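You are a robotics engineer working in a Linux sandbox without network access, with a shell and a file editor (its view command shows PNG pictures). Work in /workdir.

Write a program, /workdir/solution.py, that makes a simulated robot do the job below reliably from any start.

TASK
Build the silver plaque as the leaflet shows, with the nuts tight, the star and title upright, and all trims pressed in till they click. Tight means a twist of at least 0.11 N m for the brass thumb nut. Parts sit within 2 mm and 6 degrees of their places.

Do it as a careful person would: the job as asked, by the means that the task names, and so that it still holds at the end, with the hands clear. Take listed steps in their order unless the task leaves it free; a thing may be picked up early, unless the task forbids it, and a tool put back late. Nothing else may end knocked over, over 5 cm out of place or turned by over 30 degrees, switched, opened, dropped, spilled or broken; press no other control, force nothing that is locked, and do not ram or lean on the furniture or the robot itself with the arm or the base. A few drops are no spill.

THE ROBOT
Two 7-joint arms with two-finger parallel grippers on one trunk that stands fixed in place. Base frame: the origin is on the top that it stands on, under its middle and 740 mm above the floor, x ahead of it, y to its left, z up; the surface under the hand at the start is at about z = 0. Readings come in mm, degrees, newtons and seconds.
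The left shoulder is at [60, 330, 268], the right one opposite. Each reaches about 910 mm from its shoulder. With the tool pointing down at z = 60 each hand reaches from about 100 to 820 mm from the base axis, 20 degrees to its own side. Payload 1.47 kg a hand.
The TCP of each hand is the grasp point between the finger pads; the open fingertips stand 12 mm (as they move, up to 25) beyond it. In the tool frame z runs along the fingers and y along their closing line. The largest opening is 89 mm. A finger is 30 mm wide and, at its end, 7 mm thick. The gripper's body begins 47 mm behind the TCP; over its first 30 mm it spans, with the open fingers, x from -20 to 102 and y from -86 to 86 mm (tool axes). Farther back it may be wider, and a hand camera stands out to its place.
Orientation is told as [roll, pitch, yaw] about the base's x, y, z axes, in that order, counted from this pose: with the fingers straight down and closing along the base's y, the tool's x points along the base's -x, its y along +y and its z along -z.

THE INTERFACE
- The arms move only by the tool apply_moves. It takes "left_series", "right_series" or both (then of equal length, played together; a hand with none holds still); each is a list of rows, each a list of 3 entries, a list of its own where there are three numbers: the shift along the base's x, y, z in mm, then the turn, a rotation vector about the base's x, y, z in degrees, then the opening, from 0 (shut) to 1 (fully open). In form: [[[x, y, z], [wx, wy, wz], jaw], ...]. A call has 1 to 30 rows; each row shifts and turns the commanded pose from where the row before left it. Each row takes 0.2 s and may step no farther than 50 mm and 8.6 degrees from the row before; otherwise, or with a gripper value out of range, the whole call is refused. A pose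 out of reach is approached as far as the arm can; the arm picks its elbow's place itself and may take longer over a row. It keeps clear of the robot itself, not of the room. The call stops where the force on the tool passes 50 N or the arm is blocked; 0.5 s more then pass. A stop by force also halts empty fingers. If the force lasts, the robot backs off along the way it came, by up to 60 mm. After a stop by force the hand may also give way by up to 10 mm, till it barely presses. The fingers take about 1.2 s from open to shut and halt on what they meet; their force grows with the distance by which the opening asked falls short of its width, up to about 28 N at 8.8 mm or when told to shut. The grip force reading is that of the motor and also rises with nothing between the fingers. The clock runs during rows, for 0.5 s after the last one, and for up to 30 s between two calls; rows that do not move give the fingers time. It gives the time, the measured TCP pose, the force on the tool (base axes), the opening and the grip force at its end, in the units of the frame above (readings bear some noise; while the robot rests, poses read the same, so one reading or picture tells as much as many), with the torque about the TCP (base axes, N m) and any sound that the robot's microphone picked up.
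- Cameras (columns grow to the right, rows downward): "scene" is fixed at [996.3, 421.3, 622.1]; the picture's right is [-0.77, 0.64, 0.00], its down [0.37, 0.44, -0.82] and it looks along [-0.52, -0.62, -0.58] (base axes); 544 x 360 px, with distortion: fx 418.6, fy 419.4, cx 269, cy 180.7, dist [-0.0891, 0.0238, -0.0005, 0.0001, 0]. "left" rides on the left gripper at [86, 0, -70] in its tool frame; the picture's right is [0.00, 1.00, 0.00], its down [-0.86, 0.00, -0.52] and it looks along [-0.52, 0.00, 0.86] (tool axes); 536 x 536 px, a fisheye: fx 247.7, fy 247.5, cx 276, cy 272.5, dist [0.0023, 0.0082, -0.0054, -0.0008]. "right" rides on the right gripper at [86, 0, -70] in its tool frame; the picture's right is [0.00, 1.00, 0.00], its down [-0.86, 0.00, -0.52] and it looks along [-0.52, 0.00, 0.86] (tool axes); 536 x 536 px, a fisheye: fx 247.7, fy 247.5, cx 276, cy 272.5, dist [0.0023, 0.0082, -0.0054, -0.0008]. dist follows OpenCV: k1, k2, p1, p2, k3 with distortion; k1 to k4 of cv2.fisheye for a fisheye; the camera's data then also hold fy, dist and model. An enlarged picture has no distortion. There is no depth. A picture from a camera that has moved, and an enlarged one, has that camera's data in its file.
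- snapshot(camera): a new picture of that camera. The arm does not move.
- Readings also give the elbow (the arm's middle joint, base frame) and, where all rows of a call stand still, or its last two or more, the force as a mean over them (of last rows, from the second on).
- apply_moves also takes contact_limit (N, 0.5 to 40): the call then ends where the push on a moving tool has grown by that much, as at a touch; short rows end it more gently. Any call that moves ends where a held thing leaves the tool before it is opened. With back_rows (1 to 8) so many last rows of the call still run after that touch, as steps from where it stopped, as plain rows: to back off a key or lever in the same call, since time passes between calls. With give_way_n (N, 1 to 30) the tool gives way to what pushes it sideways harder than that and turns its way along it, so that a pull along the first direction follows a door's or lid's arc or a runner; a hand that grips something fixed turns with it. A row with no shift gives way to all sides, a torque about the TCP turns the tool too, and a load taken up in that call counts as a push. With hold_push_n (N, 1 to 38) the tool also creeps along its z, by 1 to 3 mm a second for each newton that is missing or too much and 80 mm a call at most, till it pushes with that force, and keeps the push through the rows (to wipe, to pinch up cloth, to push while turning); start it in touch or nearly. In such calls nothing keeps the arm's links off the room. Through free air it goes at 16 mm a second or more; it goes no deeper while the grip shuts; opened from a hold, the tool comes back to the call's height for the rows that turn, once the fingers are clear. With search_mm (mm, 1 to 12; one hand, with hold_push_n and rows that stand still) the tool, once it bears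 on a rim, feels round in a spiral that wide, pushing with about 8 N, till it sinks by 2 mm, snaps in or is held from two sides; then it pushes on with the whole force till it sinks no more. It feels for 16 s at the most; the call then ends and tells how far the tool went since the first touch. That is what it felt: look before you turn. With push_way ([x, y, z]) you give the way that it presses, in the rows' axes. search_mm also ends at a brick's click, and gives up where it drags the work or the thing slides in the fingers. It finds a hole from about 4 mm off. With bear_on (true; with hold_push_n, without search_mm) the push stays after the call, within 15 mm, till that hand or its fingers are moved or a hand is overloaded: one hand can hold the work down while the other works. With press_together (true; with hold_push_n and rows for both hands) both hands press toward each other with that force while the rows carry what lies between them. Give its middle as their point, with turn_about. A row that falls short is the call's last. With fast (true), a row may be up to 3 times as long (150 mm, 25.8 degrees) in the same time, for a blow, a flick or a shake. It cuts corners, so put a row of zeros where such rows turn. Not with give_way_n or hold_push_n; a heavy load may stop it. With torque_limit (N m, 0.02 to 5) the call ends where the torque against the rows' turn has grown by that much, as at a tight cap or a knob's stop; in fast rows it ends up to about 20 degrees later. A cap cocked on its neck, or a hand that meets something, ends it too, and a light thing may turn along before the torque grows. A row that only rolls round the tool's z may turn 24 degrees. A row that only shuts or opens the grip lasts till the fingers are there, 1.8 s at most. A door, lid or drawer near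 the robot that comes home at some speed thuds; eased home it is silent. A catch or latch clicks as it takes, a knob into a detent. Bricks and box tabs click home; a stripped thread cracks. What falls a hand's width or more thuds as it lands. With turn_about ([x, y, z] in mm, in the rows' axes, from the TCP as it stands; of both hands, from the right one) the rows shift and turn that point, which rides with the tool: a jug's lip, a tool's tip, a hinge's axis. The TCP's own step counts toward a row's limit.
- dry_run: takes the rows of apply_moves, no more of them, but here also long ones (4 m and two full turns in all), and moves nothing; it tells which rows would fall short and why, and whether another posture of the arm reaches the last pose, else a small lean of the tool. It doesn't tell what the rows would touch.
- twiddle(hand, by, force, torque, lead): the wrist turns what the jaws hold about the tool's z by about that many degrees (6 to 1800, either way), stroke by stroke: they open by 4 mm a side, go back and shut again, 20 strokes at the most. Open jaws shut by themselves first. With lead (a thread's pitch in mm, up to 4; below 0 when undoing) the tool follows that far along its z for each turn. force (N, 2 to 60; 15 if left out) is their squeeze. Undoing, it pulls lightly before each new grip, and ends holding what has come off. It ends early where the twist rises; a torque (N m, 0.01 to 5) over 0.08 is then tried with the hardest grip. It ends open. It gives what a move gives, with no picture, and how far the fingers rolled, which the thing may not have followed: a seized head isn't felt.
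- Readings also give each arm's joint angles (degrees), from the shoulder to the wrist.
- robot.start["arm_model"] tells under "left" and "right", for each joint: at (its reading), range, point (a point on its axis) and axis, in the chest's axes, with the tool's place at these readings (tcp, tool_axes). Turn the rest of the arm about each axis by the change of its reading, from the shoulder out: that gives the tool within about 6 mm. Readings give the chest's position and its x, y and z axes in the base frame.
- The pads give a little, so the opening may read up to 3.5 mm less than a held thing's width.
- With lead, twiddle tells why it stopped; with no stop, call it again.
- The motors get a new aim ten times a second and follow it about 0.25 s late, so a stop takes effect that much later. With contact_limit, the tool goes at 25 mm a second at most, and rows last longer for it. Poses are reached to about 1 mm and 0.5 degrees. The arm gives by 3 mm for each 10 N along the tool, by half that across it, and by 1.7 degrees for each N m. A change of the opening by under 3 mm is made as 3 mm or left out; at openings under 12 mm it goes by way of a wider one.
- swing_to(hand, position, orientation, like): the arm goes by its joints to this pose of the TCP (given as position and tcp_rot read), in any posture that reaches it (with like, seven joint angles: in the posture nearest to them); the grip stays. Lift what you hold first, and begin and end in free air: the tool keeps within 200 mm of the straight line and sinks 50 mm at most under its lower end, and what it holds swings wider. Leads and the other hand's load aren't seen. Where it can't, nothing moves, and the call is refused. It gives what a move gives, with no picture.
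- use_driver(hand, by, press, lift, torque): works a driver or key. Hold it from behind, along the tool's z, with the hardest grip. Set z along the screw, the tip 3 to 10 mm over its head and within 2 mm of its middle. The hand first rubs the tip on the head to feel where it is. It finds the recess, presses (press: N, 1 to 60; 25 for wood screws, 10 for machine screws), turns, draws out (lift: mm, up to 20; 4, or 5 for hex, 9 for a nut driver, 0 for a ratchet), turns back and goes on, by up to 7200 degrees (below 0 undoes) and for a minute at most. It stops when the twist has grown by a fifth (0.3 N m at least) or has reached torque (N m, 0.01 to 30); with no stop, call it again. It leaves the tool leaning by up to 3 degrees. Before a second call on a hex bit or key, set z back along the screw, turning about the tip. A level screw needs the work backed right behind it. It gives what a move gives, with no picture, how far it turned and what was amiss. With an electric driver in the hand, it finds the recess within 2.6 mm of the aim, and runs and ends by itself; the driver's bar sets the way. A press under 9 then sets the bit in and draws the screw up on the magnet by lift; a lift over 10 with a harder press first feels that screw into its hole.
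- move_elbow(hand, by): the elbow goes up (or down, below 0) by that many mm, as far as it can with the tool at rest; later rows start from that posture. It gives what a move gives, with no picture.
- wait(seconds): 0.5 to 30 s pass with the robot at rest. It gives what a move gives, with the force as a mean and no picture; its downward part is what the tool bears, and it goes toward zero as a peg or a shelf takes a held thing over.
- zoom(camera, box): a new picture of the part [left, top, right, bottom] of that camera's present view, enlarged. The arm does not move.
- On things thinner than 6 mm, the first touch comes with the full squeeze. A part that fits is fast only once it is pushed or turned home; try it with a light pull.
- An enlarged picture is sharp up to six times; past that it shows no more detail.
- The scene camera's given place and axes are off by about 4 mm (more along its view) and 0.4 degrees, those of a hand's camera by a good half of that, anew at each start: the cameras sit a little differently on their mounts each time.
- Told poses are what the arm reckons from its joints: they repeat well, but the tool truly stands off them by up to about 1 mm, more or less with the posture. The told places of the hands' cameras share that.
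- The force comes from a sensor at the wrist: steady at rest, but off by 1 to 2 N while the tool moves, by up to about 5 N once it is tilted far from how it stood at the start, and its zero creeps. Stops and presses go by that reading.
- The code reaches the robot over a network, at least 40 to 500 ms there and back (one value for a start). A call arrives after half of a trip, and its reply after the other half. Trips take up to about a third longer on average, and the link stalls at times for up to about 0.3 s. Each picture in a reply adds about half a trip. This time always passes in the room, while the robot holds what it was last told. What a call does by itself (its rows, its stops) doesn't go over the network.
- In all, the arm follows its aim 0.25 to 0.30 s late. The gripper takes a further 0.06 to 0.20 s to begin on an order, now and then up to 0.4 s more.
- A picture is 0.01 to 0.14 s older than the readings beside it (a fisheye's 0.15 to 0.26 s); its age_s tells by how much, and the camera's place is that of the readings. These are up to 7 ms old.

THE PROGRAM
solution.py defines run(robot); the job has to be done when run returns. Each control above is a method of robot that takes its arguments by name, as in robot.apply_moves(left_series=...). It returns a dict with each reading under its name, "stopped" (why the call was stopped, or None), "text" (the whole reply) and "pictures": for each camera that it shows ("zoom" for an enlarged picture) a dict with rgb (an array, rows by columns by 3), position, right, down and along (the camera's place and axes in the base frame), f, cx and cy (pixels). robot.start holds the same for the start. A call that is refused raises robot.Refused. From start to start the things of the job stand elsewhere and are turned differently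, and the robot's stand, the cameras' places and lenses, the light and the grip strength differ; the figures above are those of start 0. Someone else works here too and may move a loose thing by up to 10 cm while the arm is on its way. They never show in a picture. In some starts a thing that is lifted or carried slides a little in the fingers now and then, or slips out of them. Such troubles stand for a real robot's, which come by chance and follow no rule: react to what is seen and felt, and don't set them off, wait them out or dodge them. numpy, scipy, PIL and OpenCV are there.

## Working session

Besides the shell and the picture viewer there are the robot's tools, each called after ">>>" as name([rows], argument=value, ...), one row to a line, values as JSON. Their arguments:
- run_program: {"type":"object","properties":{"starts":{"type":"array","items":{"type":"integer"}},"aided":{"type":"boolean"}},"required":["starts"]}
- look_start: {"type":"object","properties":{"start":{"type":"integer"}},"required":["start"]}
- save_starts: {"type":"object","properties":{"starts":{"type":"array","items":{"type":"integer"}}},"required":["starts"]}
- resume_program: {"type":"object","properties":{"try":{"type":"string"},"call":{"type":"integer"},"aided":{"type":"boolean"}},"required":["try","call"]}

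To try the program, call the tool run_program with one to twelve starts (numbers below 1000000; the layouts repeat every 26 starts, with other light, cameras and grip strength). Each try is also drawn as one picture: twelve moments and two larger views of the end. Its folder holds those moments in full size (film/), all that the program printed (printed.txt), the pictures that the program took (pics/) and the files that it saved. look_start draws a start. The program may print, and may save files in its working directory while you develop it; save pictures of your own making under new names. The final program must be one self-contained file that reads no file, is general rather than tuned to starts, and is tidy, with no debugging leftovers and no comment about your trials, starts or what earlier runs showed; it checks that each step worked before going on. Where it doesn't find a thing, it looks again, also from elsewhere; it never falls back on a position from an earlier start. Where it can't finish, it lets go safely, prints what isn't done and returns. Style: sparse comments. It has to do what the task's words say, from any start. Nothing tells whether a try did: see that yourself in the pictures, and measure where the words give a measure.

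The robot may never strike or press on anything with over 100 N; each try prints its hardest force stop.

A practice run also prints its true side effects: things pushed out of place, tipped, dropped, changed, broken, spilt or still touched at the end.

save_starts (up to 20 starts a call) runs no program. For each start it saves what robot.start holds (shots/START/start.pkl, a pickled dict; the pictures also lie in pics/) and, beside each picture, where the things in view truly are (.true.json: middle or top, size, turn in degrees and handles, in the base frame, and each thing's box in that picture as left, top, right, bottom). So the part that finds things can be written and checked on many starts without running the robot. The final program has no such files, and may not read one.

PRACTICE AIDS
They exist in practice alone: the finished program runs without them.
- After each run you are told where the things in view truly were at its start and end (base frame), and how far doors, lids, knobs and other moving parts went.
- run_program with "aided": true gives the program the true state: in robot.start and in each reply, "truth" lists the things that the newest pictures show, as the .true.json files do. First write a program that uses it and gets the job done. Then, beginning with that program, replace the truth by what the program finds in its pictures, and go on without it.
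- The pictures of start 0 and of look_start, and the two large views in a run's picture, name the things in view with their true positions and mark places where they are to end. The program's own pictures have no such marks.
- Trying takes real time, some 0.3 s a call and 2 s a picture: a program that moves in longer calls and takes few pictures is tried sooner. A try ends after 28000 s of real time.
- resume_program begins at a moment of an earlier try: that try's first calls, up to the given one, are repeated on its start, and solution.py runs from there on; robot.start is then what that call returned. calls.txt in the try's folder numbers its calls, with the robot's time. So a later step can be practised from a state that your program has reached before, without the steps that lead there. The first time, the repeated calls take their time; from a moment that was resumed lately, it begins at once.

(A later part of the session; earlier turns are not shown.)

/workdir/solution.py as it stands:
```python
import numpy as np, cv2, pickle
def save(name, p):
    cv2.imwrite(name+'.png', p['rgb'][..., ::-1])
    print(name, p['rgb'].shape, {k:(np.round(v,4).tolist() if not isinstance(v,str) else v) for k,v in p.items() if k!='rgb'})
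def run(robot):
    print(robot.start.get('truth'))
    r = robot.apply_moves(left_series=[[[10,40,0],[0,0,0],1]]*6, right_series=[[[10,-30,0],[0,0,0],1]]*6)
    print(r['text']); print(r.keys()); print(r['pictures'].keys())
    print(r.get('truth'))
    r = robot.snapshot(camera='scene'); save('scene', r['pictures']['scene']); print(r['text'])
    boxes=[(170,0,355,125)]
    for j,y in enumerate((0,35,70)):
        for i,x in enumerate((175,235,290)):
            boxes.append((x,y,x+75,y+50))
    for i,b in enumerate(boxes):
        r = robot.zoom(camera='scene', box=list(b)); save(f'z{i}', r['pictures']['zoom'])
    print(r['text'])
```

View /workdir/v/a.png

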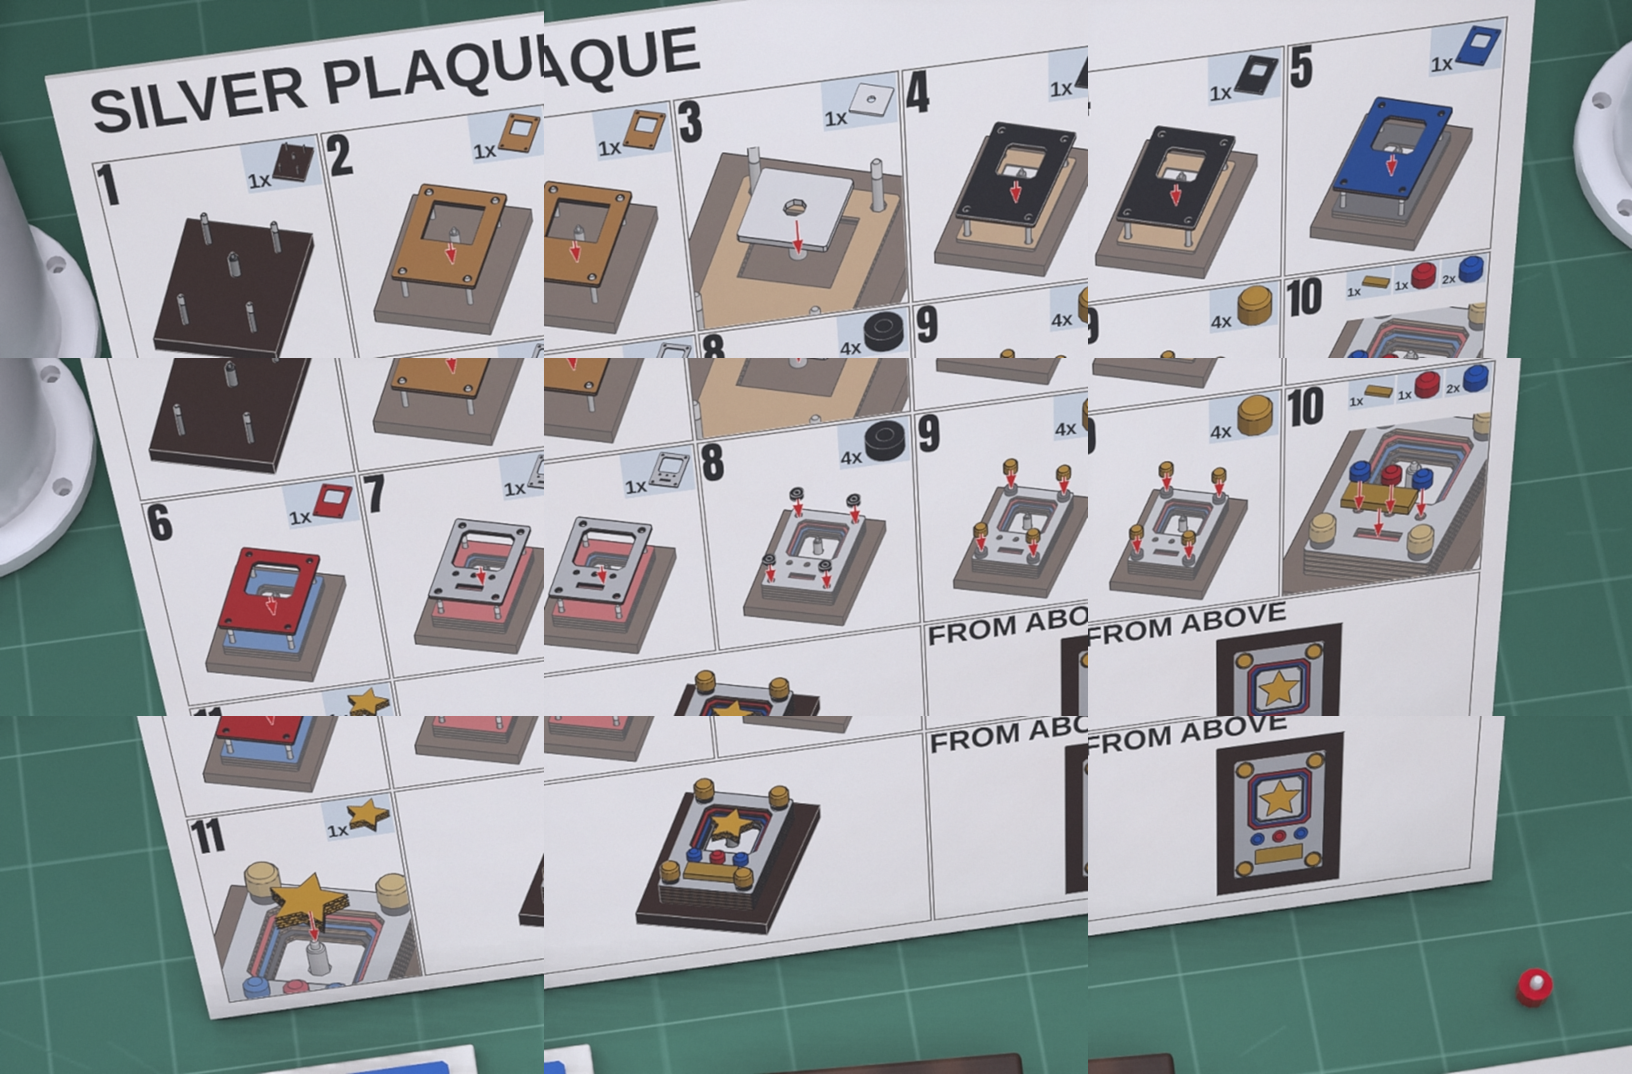

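View /workdir/runs/003_start7/film.png

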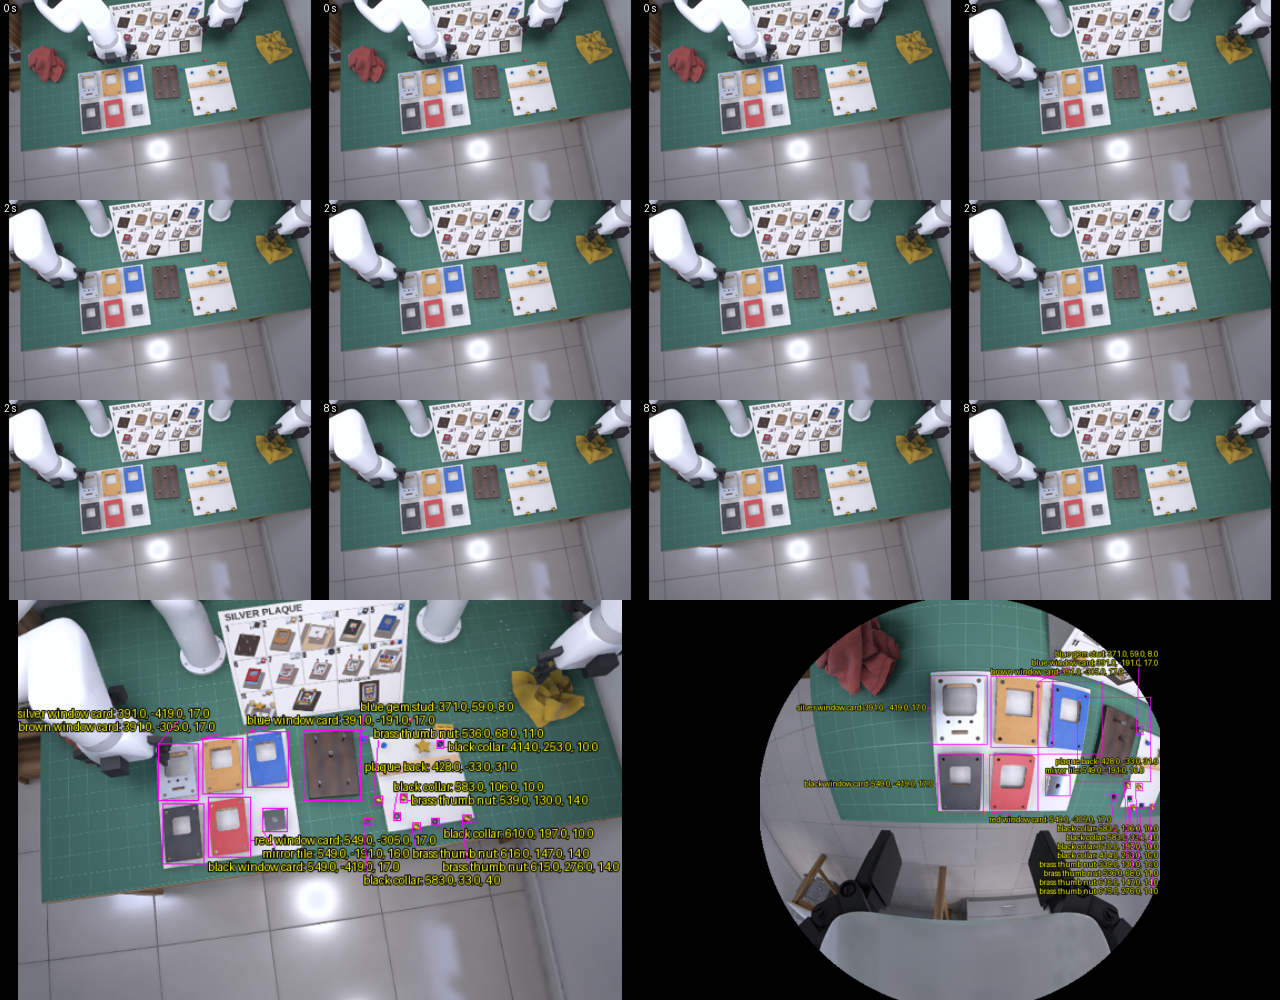

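```bash
cd /workdir; python3 -c "
import json,cv2,numpy as np,pickle
for s in range(26):
    seen={}
    for c in ['scene','left','right']:
        for t in json.load(open(f'shots/{s}/pics/000_{c}.true.json'))['things']:
            seen[(t['name'],tuple(t['centre']))]=t
    print(s, ' | '.join(f\"{t['name'].split()[1][:3]} {[int(v) for v in t['centre']]} t{t['tilt']}\" for t in seen.values() if t['name'] in ('black collar','brass thumb nut','blue gem stud') or 'card' not in t['name'] and t['name'] not in ('plaque back','mirror tile')))
for s in range(26):
    st=pickle.load(open(f'shots/{s}/start.pkl','rb'))
    print(s, st['left_position'], st['left_tcp_rot'], st['right_position'], st['right_tcp_rot'], st['chest position'], st['pictures']['scene']['position'], st['pictures']['left']['f'],st['pictures']['right']['f'])
"
```

```text
0 col [488, -2, 10] t0 | col [552, -35, 4] t0 | col [618, 116, 10] t0 | col [555, 106, 10] t0 | thu [412, 47, 14] t0 | thu [525, 17, 14] t0 | thu [415, 156, 14] t0 | thu [551, 161, 14] t0 | gem [579, 8, 14] t0
1 col [358, 98, 10] t0 | col [503, 160, 10] t0 | col [381, 210, 10] t0 | col [394, 347, 4] t0 | thu [497, 118, 14] t0 | thu [559, 81, 14] t0 | thu [616, 204, 8] t0 | thu [496, 197, 14] t0 | gem [482, 67, 8] t0
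2 col [522, 111, 10] t0 | col [561, 39, 4] t0 | col [607, 72, 8] t33 | col [532, 259, 10] t0 | thu [484, 158, 14] t0 | thu [434, 65, 8] t0 | thu [585, 170, 14] t0 | thu [344, 280, 8] t0 | gem [491, 92, 14] t180
3 col [579, 54, 4] t0 | col [389, 129, 10] t0 | col [605, 301, 7] t32 | col [496, 227, 10] t0 | thu [563, 126, 14] t0 | thu [396, 88, 14] t0 | thu [342, 97, 8] t0 | thu [538, 237, 14] t0 | gem [478, 102, 14] t0
4 col [458, 166, 4] t0 | col [570, 257, 10] t0 | col [613, 218, 4] t0 | col [599, 373, 10] t0 | thu [365, 223, 14] t0 | thu [527, 248, 14] t0 | thu [411, 383, 14] t0 | thu [545, 371, 14] t0 | gem [551, 145, 8] t180
5 col [391, 67, 4] t0 | col [427, 69, 7] t28 | col [345, 276, 7] t90 | col [575, 286, 10] t0 | thu [569, 107, 14] t0 | thu [540, 54, 8] t0 | thu [345, 111, 11] t21 | thu [619, 210, 9] t89 | gem [381, 116, 14] t0
6 col [579, 33, 4] t0 | col [464, 68, 7] t25 | col [522, 303, 4] t0 | col [394, 272, 10] t0 | thu [400, 123, 14] t0 | thu [483, 125, 14] t0 | thu [597, 159, 14] t0 | thu [596, 275, 14] t0 | gem [373, 77, 14] t0
7 col [583, 106, 10] t0 | col [583, 33, 4] t0 | col [610, 197, 10] t0 | col [414, 253, 10] t0 | thu [539, 130, 14] t0 | thu [536, 68, 11] t23 | thu [616, 147, 14] t0 | thu [615, 276, 14] t0 | gem [371, 59, 8] t0
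8 col [499, 96, 10] t0 | col [365, 96, 10] t0 | col [372, 293, 10] t0 | col [615, 275, 4] t0 | thu [553, 63, 8] t0 | thu [406, 146, 14] t0 | thu [602, 62, 9] t89 | thu [343, 162, 8] t0 | gem [562, 110, 14] t0
9 col [404, 221, 10] t0 | col [540, 232, 10] t0 | col [596, 362, 10] t0 | col [533, 314, 10] t0 | thu [535, 163, 8] t0 | thu [388, 187, 14] t0 | thu [343, 344, 8] t0 | thu [346, 205, 11] t26 | gem [436, 149, 8] t180
10 col [526, 209, 10] t0 | col [513, 253, 10] t0 | col [533, 405, 4] t0 | col [379, 343, 10] t0 | thu [579, 155, 8] t0 | thu [480, 162, 9] t89 | thu [551, 324, 14] t0 | thu [576, 367, 14] t0 | gem [362, 141, 7] t90
11 col [552, 153, 4] t0 | col [570, 257, 10] t0 | col [601, 371, 10] t0 | col [559, 310, 10] t0 | thu [372, 201, 14] t0 | thu [515, 257, 14] t0 | thu [621, 203, 9] t89 | thu [461, 404, 8] t0 | gem [491, 159, 8] t0
12 col [414, 222, 10] t0 | col [493, 245, 10] t0 | col [369, 344, 10] t0 | col [585, 174, 8] t44 | thu [527, 169, 8] t0 | thu [477, 204, 14] t0 | thu [551, 391, 14] t0 | thu [480, 300, 14] t0 | gem [461, 166, 8] t0
13 col [535, 161, 4] t0 | col [361, 165, 4] t0 | col [614, 163, 4] t0 | col [479, 290, 10] t0 | thu [578, 161, 8] t0 | thu [484, 240, 14] t0 | thu [622, 228, 9] t89 | thu [502, 384, 14] t0 | gem [519, 198, 14] t0
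14 col [572, 90, 4] t0 | col [547, 185, 10] t0 | col [554, 306, 10] t0 | col [617, 162, 4] t0 | thu [426, 154, 14] t0 | thu [517, 114, 8] t0 | thu [597, 223, 14] t0 | thu [340, 318, 9] t89 | gem [458, 108, 7] t90
15 col [574, 140, 10] t0 | col [397, 133, 10] t0 | col [536, 292, 10] t0 | col [619, 110, 4] t0 | thu [578, 64, 8] t0 | thu [467, 110, 14] t0 | thu [511, 220, 14] t0 | thu [497, 317, 9] t89 | gem [507, 58, 8] t0
16 col [551, 166, 4] t0 | col [572, 129, 4] t0 | col [610, 237, 8] t37 | col [581, 284, 10] t0 | thu [374, 223, 14] t0 | thu [418, 216, 14] t0 | thu [375, 293, 14] t0 | thu [576, 408, 9] t89 | gem [476, 195, 14] t0
17 col [413, 150, 10] t0 | col [554, 67, 7] t25 | col [616, 253, 4] t0 | col [397, 258, 10] t0 | thu [461, 64, 8] t0 | thu [565, 160, 14] t0 | thu [615, 112, 11] t23 | thu [617, 180, 8] t0 | gem [513, 66, 8] t0
18 col [495, 161, 4] t0 | col [570, 258, 10] t0 | col [481, 344, 10] t0 | col [519, 307, 10] t0 | thu [551, 128, 8] t0 | thu [515, 258, 14] t0 | thu [422, 364, 14] t0 | thu [617, 210, 8] t0 | gem [418, 212, 14] t0
19 col [571, 155, 4] t0 | col [481, 183, 10] t0 | col [536, 348, 10] t0 | col [598, 254, 10] t0 | thu [389, 230, 14] t0 | thu [415, 176, 14] t0 | thu [578, 347, 14] t0 | thu [617, 320, 8] t0 | gem [480, 218, 14] t0
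20 col [364, 129, 10] t0 | col [541, 100, 4] t0 | col [481, 354, 4] t0 | col [610, 178, 8] t33 | thu [409, 175, 14] t0 | thu [581, 117, 11] t26 | thu [427, 333, 14] t0 | thu [375, 354, 8] t0 | gem [415, 129, 14] t0
21 col [577, 261, 10] t0 | col [481, 247, 10] t0 | col [497, 388, 10] t0 | col [413, 305, 10] t0 | thu [440, 141, 8] t0 | thu [515, 258, 14] t0 | thu [438, 404, 11] t30 | thu [396, 377, 14] t0 | gem [546, 197, 14] t0
22 col [582, 48, 4] t0 | col [428, 114, 10] t0 | col [386, 276, 10] t0 | col [361, 237, 10] t0 | thu [548, 120, 14] t0 | thu [512, 106, 14] t0 | thu [343, 121, 8] t0 | thu [416, 215, 14] t0 | gem [526, 67, 8] t0
23 col [513, 156, 10] t0 | col [545, 156, 10] t0 | col [505, 389, 4] t0 | col [510, 331, 10] t0 | thu [492, 110, 8] t0 | thu [414, 111, 9] t89 | thu [536, 240, 14] t0 | thu [489, 288, 14] t0 | gem [358, 160, 14] t0
24 col [523, 15, 4] t0 | col [500, 59, 10] t0 | col [617, 223, 4] t0 | col [531, 145, 10] t0 | thu [375, 71, 14] t0 | thu [534, 78, 14] t0 | thu [594, 93, 14] t0 | thu [479, 137, 14] t0 | gem [424, 29, 14] t0
25 col [578, 133, 4] t0 | col [562, 206, 10] t0 | col [410, 367, 10] t0 | col [351, 268, 8] t42 | thu [494, 241, 14] t0 | thu [471, 162, 8] t0 | thu [503, 365, 14] t0 | thu [378, 318, 14] t0 | gem [413, 196, 14] t0
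0 [386.3, 65.3, 288.9] [0.0, 0.0, 0.0] [386.4, -254.5, 292.0] [0.0, 0.0, 0.0] [-0.1, 0.0, 267.9] [996.3 421.3 622.1] 247.7 247.7
1 [434.4, 160.4, 291.3] [0.0, 0.0, 0.0] [413.8, -205.1, 249.9] [0.1, -0.1, 0.1] [0.0, -0.0, 268.0] [911.4 572.5 762.6] 247.7 247.7
2 [369.2, 131.3, 344.6] [0.0, 0.0, 0.0] [549.5, -329.8, 217.0] [0.0, -0.1, -0.1] [-0.0, -0.0, 268.1] [ 731.8  198.9 1023.3] 247.7 247.7
3 [354.7, 165.8, 343.1] [0.2, 0.0, 0.0] [353.1, -169.0, 325.1] [-0.1, 0.0, 0.0] [-0.0, -0.0, 268.0] [ 733.5   38.3 1057.9] 247.7 247.7
4 [375.1, 271.6, 337.2] [0.0, 0.0, 0.0] [459.3, -55.1, 261.9] [0.0, 0.0, 0.0] [-0.0, -0.1, 268.1] [1028.6  668.3  646.4] 247.7 247.7
5 [434.3, 160.8, 245.5] [0.0, 0.1, 0.2] [417.5, -201.2, 299.4] [0.1, 0.0, -0.3] [0.3, 0.1, 268.1] [ 819.2  -50.3 1039.3] 247.7 247.7
6 [376.3, 109.1, 349.7] [0.0, 0.0, 0.1] [549.7, -329.9, 216.5] [0.0, -0.1, 0.1] [-0.1, 0.0, 268.0] [ 755.5   72.1 1020.8] 247.7 247.7
7 [354.5, 165.3, 339.9] [0.1, 0.0, -0.1] [402.0, -227.8, 309.3] [0.1, 0.0, 0.0] [0.0, 0.2, 268.0] [ 764.3 -120.5 1068.9] 247.7 247.7
8 [409.7, 215.2, 290.9] [0.0, 0.0, 0.0] [434.7, -157.1, 257.4] [-0.3, 0.0, 0.1] [0.1, 0.1, 268.0] [ 816.    36.9 1037.8] 247.7 247.7
9 [392.8, 244.7, 274.5] [0.0, -0.1, 0.0] [488.0, -109.0, 251.2] [0.0, 0.0, 0.0] [-0.0, 0.1, 267.9] [1069.5  542.7  674.2] 247.7 247.7
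10 [374.1, 271.7, 321.3] [-0.1, 0.2, -0.1] [382.4, -86.9, 288.0] [0.0, -0.1, 0.0] [-0.0, 0.0, 268.0] [1007.6  204.8 1312.1] 247.7 247.7
11 [376.5, 268.9, 325.0] [0.0, 0.0, -0.1] [384.2, -75.8, 330.9] [0.0, 0.0, 0.0] [0.1, -0.1, 268.0] [1139.9  685.4  365.9] 247.7 247.7
12 [370.6, 278.3, 332.5] [-0.1, 0.0, 0.2] [386.4, -61.2, 289.9] [-0.1, 0.0, 0.1] [-0.0, -0.1, 268.1] [965.3 461.  888.1] 247.7 247.7
13 [359.8, 291.5, 320.8] [-0.1, 0.2, 0.0] [390.1, -32.3, 282.2] [0.0, 0.0, 0.0] [-0.1, -0.0, 268.0] [ 774.4   66.1 1038.2] 247.7 247.7
14 [379.4, 265.2, 310.5] [0.0, 0.0, 0.0] [431.9, -166.5, 281.5] [0.0, 0.0, 0.0] [0.0, -0.2, 268.0] [884.1 578.7 750.9] 247.7 247.7
15 [411.8, 211.2, 261.5] [0.0, 0.0, 0.1] [372.2, -120.1, 307.7] [0.0, 0.0, 0.1] [0.1, -0.1, 267.9] [964.3 541.4 661.3] 247.7 247.7
16 [373.4, 273.5, 352.3] [0.0, 0.0, 0.0] [664.9, -329.9, 216.1] [0.0, 0.0, 0.0] [-0.0, 0.0, 268.0] [891.8 692.5 641.3] 247.7 247.7
17 [408.3, 217.5, 293.8] [0.0, 0.0, 0.0] [412.1, -210.6, 310.3] [0.0, -0.1, -0.1] [0.0, -0.1, 268.0] [ 762.8  -85.7 1035. ] 247.7 247.7
18 [347.4, 305.8, 332.7] [0.0, 0.0, 0.1] [388.3, -51.3, 300.5] [0.0, 0.0, 0.0] [0.0, -0.1, 268.0] [1006.9  616.   715.8] 247.7 247.7
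19 [371.9, 275.5, 342.5] [0.0, 0.0, 0.0] [461.8, -30.7, 350.8] [0.0, -0.1, 0.0] [-0.1, 0.0, 268.0] [819.1 202.2 993.6] 247.7 247.7
20 [394.0, 242.9, 316.8] [0.0, 0.0, 0.0] [431.0, -169.2, 249.3] [0.0, 0.0, 0.0] [0.1, -0.0, 268.0] [ 686.   172.7 1063.8] 247.7 247.7
21 [374.5, 271.7, 330.5] [-0.1, -0.1, 0.0] [454.7, -88.1, 275.9] [0.1, -0.1, -0.1] [-0.0, 0.2, 267.7] [ 696.2   49.  1062.9] 247.7 247.7
22 [407.8, 219.3, 269.5] [-0.1, 0.0, 0.0] [549.5, -330.1, 269.3] [0.0, 0.0, 0.0] [0.1, -0.0, 268.1] [875.4  52.1 999.4] 247.7 247.7
23 [396.3, 239.7, 286.3] [0.0, 0.0, 0.0] [549.8, -330.3, 216.4] [0.0, -0.1, 0.0] [0.0, -0.0, 268.1] [ 814.9   -5.9 1033. ] 247.7 247.7
24 [353.0, 168.9, 337.6] [0.1, 0.1, 0.0] [366.8, -138.1, 350.6] [0.0, 0.0, -0.1] [0.1, 0.0, 268.0] [882.5 419.  782.1] 247.7 247.7
25 [391.9, 246.2, 313.2] [0.0, 0.0, 0.0] [388.8, -45.5, 288.9] [0.0, 0.0, 0.0] [0.1, -0.1, 268.1] [957.1 553.2 768.5] 247.7 247.7
```

```bash
cd /workdir; mkdir -p dev; cat > dev/base.py <<'E'
import numpy as np, cv2, pickle, time
from scipy.spatial.transform import Rotation as Rot
R0 = np.diag([-1.0, 1.0, -1.0])
def rpy(r, p, y): return Rot.from_euler('xyz', [r, p, y], degrees=True).as_matrix() @ R0
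class Dev:
    def __init__(s, robot):
        s.r = robot; s.last = robot.start; s.jaw = {'left': 1.0, 'right': 1.0}; s.pics = {}
    def pos(s, h): return np.array(s.last[h + '_position'], float)
    def rot(s, h): return rpy(*s.last[h + '_tcp_rot'])
    def rows(s, h, p, R, jaw, step=45, astep=8):
        d = np.array(p, float) - s.pos(h)
        w = Rot.from_matrix(R @ s.rot(h).T).as_rotvec(degrees=True)
        n = int(max(1, np.ceil(np.linalg.norm(d) / step), np.ceil(np.linalg.norm(w) / astep)))
        return [[(d / n).tolist(), (w / n).tolist(), jaw]] * n
    def go(s, h, p, R=None, jaw=None, step=45, astep=8, hold=0, **kw):
        if jaw is not None: s.jaw[h] = jaw
        rows = s.rows(h, p, s.rot(h) if R is None else R, s.jaw[h], step, astep) + [[[0,0,0],[0,0,0],s.jaw[h]]]*hold
        while rows:
            s.last = s.r.apply_moves(**{h + '_series': rows[:30]}, **kw); rows = rows[30:]
            if s.last['stopped']: break
        s.show(h, 'go')
        return s.last
    def show(s, h, tag=''):
        l = s.last
        print(tag, h, l['time_s'], l[h+'_position'], l[h+'_tcp_rot'], 'F', l[h+'_ft_force'], 'T', l[h+'_ft_torque'], 'gap', l[h+'_finger_gap'], l[h+'_finger_force'], 'stop', l['stopped'], [t for t in l['text'].split('\n') if not t.startswith(('left','right','chest','time_s'))])
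    def grip(s, h, jaw):
        s.jaw[h] = jaw
        s.last = s.r.apply_moves(**{h + '_series': [[[0,0,0],[0,0,0],jaw]]}); s.show(h, 'grip')
    def keep(s, name, p, r):
        p = dict(p); p['truth'] = r.get('truth')
        p['state'] = {k: v for k, v in s.last.items() if k.startswith(('left_', 'right_'))}
        s.pics[name] = p
        cv2.imwrite(name + '.png', p['rgb'][..., ::-1])
        pickle.dump({k: v for k, v in p.items() if k != 'rgb'}, open(name + '.pkl', 'wb'))
        return p
    def snap(s, cam, name):
        r = s.r.snapshot(camera=cam); return s.keep(name, r['pictures'][cam], r)
    def zoom(s, cam, box, name):
        r = s.r.zoom(camera=cam, box=[int(round(v)) for v in box]); return s.keep(name, r['pictures']['zoom'], r)
    def px(s, h, P):
        R = s.rot(h); c = s.pos(h) + R @ [86, 0, -70]
        A = R @ np.array([[0,1,0],[-0.855,0,-0.519],[-0.519,0,0.855]]).T
        v = A.T @ (np.array(P, float) - c); r = np.hypot(v[0], v[1]); t = np.arctan2(r, v[2])
        return np.array([276, 272.5]) + 247.6 * t * v[:2] / max(r, 1e-9)
    def zoom_at(s, h, P, half, name):
        u = s.px(h, P); return s.zoom(h, [u[0]-half, u[1]-half, u[0]+half, u[1]+half], name)
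def truth(r, name):
    return [t for t in r['truth'] if name in t['name']]
E
cat > dev/e1.py <<'E'
def run(robot):
    d = Dev(robot); T = robot.start
    pb = truth(T, 'plaque')[0]['centre']
    d.go('left', [480, pb[1]+330, 300], rpy(0,0,0))
    for nm in ['silver','brown','blue window','mirror','red window','black window']:
        c = truth(T, nm)[0]['centre']
        d.go('right', [c[0]+35, c[1], 190], rpy(0,31,0))
        d.zoom_at('right', c, 85, nm.split()[0])
    d.go('right', [pb[0]+35, pb[1], 220], rpy(0,31,0))
    d.snap('right','pb_full')
    p=d.zoom_at('right', pb, 100, 'pb'); print({k:v for k,v in p.items() if k not in('rgb','truth','state')})
    d.go('right', [pb[0]-30, pb[1], 130], rpy(0,0,0))
    d.zoom_at('right', pb, 100, 'pb2')
    p=d.zoom_at('right', [pb[0]-20,pb[1],40], 45, 'pb3')
    p=d.zoom_at('right', [pb[0]-55,pb[1]-33,40], 45, 'pb4'); print({k:v for k,v in p.items() if k not in('rgb','truth','state')})
    d.go('right', [400, -300, 250], rpy(0,0,0))
    for i,x in enumerate((400,560)):
        for j,y in enumerate((140,270)):
            d.go('left', [x+35, pb[1]+y, 190], rpy(0,31,0))
            d.zoom_at('left', [x,pb[1]+y,6], 90, f't{i}{j}')
E
cat dev/base.py dev/e1.py > solution.py
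```

```text
(no output)
```

>>> run_program(starts=[5], aided=true)

```text
start 5: the program ran to its end; ended at 25 s after 29 calls; force stops 0; side effects: none; picture: runs/004_start5/film.png
truly, at the start (base frame, mm): plaque back middle [405.0, -42.0, 31.0], turned 92.0 degrees; brown window card middle [391.0, -305.0, 17.0], turned 90.0 degrees; black window card middle [549.0, -419.0, 17.0], turned 90.0 degrees; blue window card middle [391.0, -191.0, 17.0], turned 90.0 degrees; red window card middle [549.0, -305.0, 17.0], turned 90.0 degrees; silver window card middle [391.0, -419.0, 17.0], turned 90.0 degrees; mirror tile middle [549.0, -191.0, 16.0], turned 90.0 degrees; black collar middle [391.0, 67.0, 4.0], turned 77.0 degrees; black collar middle [427.0, 69.0, 7.0], turned -132.0 degrees; black collar middle [345.0, 276.0, 7.0], turned -97.0 degrees; black collar middle [575.0, 286.0, 10.0], turned -166.0 degrees; brass thumb nut middle [569.0, 107.0, 14.0], turned 20.0 degrees; brass thumb nut middle [540.0, 54.0, 8.0], turned -160.0 degrees; brass thumb nut middle [345.0, 111.0, 11.0], turned -133.0 degrees; brass thumb nut middle [619.0, 210.0, 9.0], turned 79.0 degrees; blue gem stud middle [381.0, 116.0, 14.0], turned -178.0 degrees
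truly, at the end (base frame, mm): plaque back middle [405.0, -42.0, 31.0], turned 92.0 degrees; brown window card middle [391.0, -305.0, 17.0], turned 90.0 degrees; black window card middle [549.0, -419.0, 17.0], turned 90.0 degrees; blue window card middle [391.0, -191.0, 17.0], turned 90.0 degrees; red window card middle [549.0, -305.0, 17.0], turned 90.0 degrees; silver window card middle [391.0, -419.0, 17.0], turned 90.0 degrees; mirror tile middle [549.0, -191.0, 16.0], turned 90.0 degrees; black collar middle [391.0, 67.0, 4.0], turned 77.0 degrees; black collar middle [427.0, 69.0, 7.0], turned -132.0 degrees; black collar middle [345.0, 276.0, 7.0], turned -97.0 degrees; black collar middle [575.0, 286.0, 10.0], turned -166.0 degrees; brass thumb nut middle [569.0, 107.0, 14.0], turned 20.0 degrees; brass thumb nut middle [540.0, 54.0, 8.0], turned -160.0 degrees; brass thumb nut middle [345.0, 111.0, 11.0], turned -133.0 degrees; brass thumb nut middle [619.0, 210.0, 9.0], turned 79.0 degrees; blue gem stud middle [381.0, 116.0, 14.0], turned -178.0 degrees
go left 1.4 [479.4, 289.4, 299.2] [-0.1, 0.1, 0.2] F [0.3, 0.1, -0.2] T [-0.01, 0.05, -0.01] gap 88.8 0.0 stop None []
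go right 3.5 [426.2, -419.1, 189.7] [0.1, 31.2, 0.1] F [0.3, 0.1, 0.2] T [-0.01, 0.0, -0.01] gap 88.8 0.1 stop None []
go right 4.9 [425.4, -304.9, 190.4] [-0.2, 30.7, 0.0] F [-0.1, 0.0, 0.7] T [0.0, -0.09, -0.02] gap 88.8 0.0 stop None []
go right 6.3 [426.6, -191.2, 189.6] [0.1, 31.1, -0.2] F [0.5, -0.6, 0.0] T [0.06, 0.04, -0.07] gap 88.8 0.1 stop None []
go right 7.9 [583.7, -190.4, 191.0] [0.1, 31.1, 0.1] F [0.6, 0.1, 0.5] T [0.01, 0.03, -0.02] gap 88.8 0.1 stop None []
go right 9.3 [583.4, -305.6, 190.0] [0.1, 31.0, 0.2] F [0.1, -0.2, 0.6] T [0.02, -0.04, -0.04] gap 88.8 0.1 stop None []
go right 10.7 [584.4, -419.0, 189.7] [0.2, 31.0, 0.2] F [0.4, 0.3, 0.5] T [-0.03, 0.0, 0.0] gap 88.8 0.0 stop None []
go right 13.3 [440.8, -41.4, 219.7] [-0.4, 31.0, -0.4] F [0.5, -0.3, 0.0] T [0.03, 0.04, -0.04] gap 88.8 0.1 stop None []
{'position': array([403.3, -41.2, 323.9]), 'right': array([ 0.0037,  1.    , -0.0042]), 'down': array([ 1.    , -0.0037,  0.0015]), 'along': array([ 0.0015, -0.0042, -1.    ]), 'f': 590.4, 'cx': 267.8, 'cy': 266.3, 'age_s': 0.229}
go right 15.1 [375.3, -42.8, 130.4] [-0.1, 0.0, 0.0] F [-0.1, 0.0, 0.4] T [0.01, -0.01, 0.01] gap 88.8 0.1 stop None []
{'position': array([289.1, -43.1, 200.4]), 'right': array([-3.e-04,  1.e+00, -6.e-04]), 'down': array([8.570e-01, 5.000e-04, 5.153e-01]), 'along': array([ 5.153e-01, -4.000e-04, -8.570e-01]), 'f': 1340.8, 'cx': 541.4, 'cy': 538.6, 'age_s': 0.225}
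go right 17.8 [398.7, -299.2, 250.6] [0.2, 0.0, 0.1] F [0.4, 0.4, 0.4] T [-0.05, 0.06, 0.0] gap 88.8 0.1 stop None []
go left 19.4 [435.6, 97.8, 189.8] [0.1, 30.7, -0.2] F [0.6, -0.7, 0.5] T [0.09, 0.03, -0.09] gap 88.8 0.0 stop None []
go left 20.8 [434.0, 228.5, 190.3] [-0.5, 31.2, -0.2] F [0.0, -0.5, 0.5] T [0.06, -0.03, -0.07] gap 88.8 0.0 stop None []
go left 22.9 [587.6, 104.1, 189.2] [0.1, 31.0, 0.1] F [0.6, -0.3, 0.1] T [0.05, 0.06, -0.06] gap 88.8 0.1 stop None []
go left 25.2 [595.3, 226.2, 190.1] [0.2, 31.1, 0.1] F [0.3, -0.1, 0.4] T [0.03, 0.0, -0.03] gap 88.8 0.1 stop None []
```

```bash
cd /workdir; cat > mont.py <<'E'
import sys,cv2,numpy as np
def mont(out, files, cols=3, size=None):
    g=[]
    for f in files:
        im=cv2.imread(f) if isinstance(f,str) else f
        if im is None: continue
        if size: im=cv2.resize(im,(size,int(round(im.shape[0]*size/im.shape[1]))),interpolation=cv2.INTER_AREA if size<im.shape[1] else cv2.INTER_CUBIC)
        if isinstance(f,str): cv2.putText(im,f.split('/')[-1][:-4],(3,14),0,0.5,(0,255,255),1)
        g.append(im)
    H=max(i.shape[0] for i in g); W=max(i.shape[1] for i in g)
    rows=(len(g)+cols-1)//cols
    o=np.zeros((rows*H,cols*W,3),np.uint8)
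    for k,i in enumerate(g): o[k//cols*H:k//cols*H+i.shape[0],k%cols*W:k%cols*W+i.shape[1]]=i
    cv2.imwrite(out,o)
if __name__=='__main__':
    cols=int(sys.argv[1]); size=int(sys.argv[2]); mont('/workdir/v/a.png',sys.argv[3:],cols,size or None)
E
cd runs/004_start5; python3 ../../mont.py 3 0 silver.png brown.png blue.png mirror.png red.png black.png; cp ../../v/a.png ../../v/b.png;  python3 ../../mont.py 4 0 pb.png pb2.png pb3.png pb4.png t00.png t01.png t10.png t11.png
```

```text
(no output)
```

View /workdir/v/b.png

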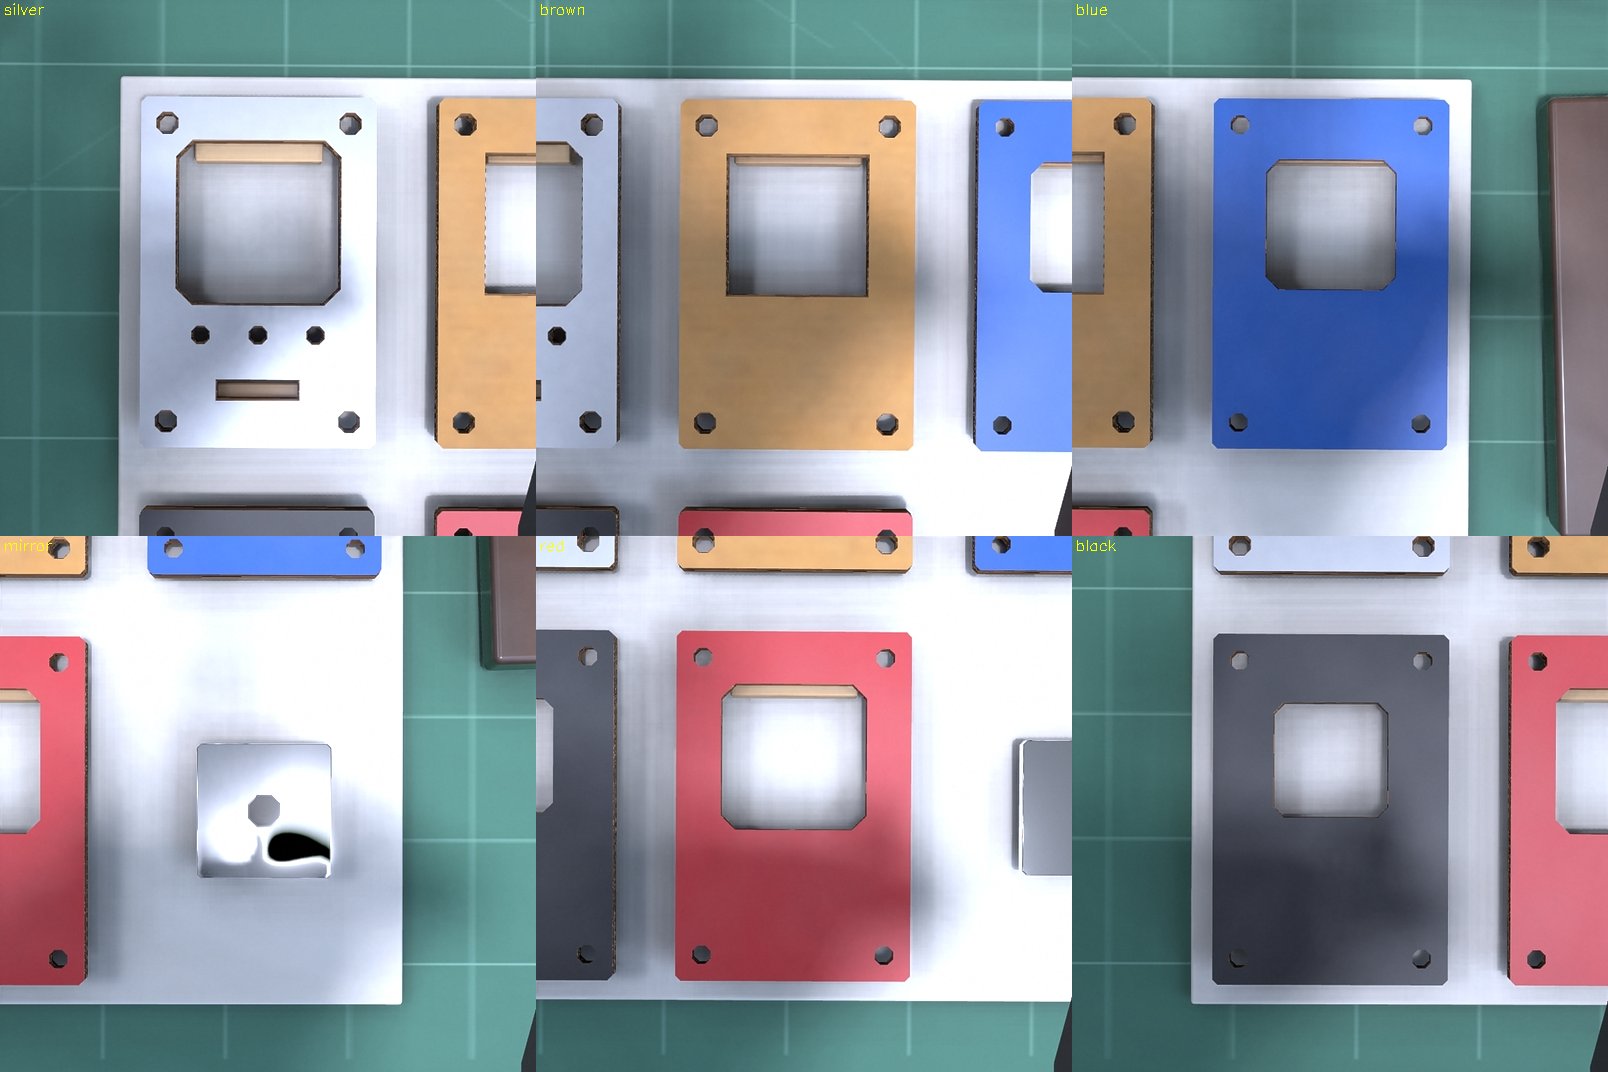

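View /workdir/v/a.png

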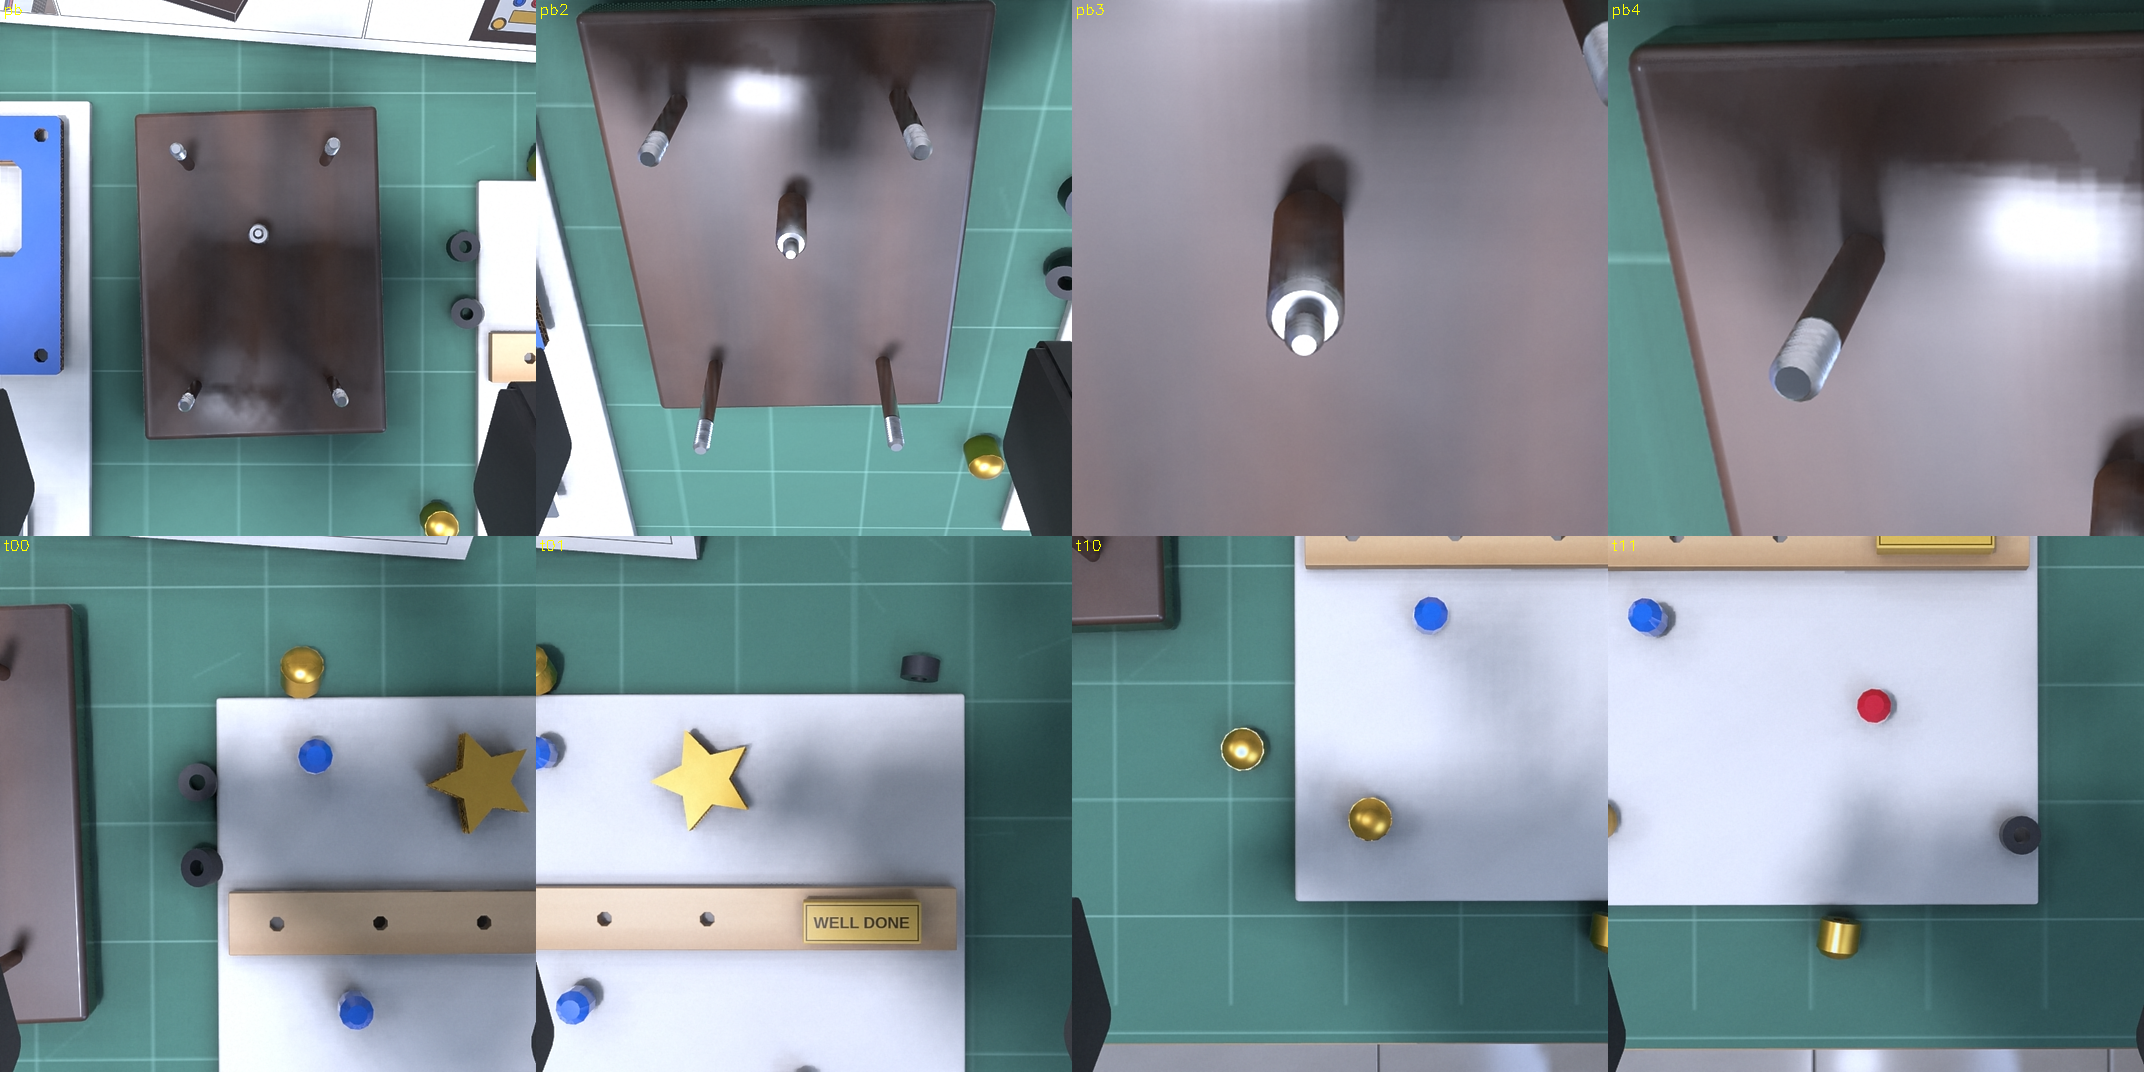

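```bash
cd /workdir; cat > dev/e2.py <<'E'
def box_of(d, h, cx, cy, rx, ry, z=10):
    u = np.array([d.px(h, [cx+a*rx, cy+b*ry, z]) for a in (-1,0,1) for b in (-1,0,1)])
    lo, hi = u.min(0), u.max(0); c = (lo+hi)/2; r = (hi-lo).max()/2
    return [c[0]-r, c[1]-r, c[0]+r, c[1]+r]
def run(robot):
    d = Dev(robot); T = robot.start
    pb = truth(T, 'plaque')[0]['centre']
    by = truth(T, 'brown')[0]['centre'][1]
    yc = by + 470
    d.go('left', [560, yc, 290], rpy(0,0,0))
    d.go('right', [560, by, 290], rpy(0,0,0))
    d.snap('left','L'); d.snap('right','R')
    for i,x in enumerate((400,560)):
        for j,y in enumerate((yc-90,yc+90)):
            d.zoom('left', box_of(d,'left',x,y,100,105), f't{i}{j}')
    d.zoom('right', box_of(d,'right',470,by,175,185), 'cards')
    d.zoom('left', box_of(d,'left',pb[0],pb[1],110,90), 'plaque')
E
cat dev/base.py dev/e2.py > solution.py
```

```text
(no output)
```

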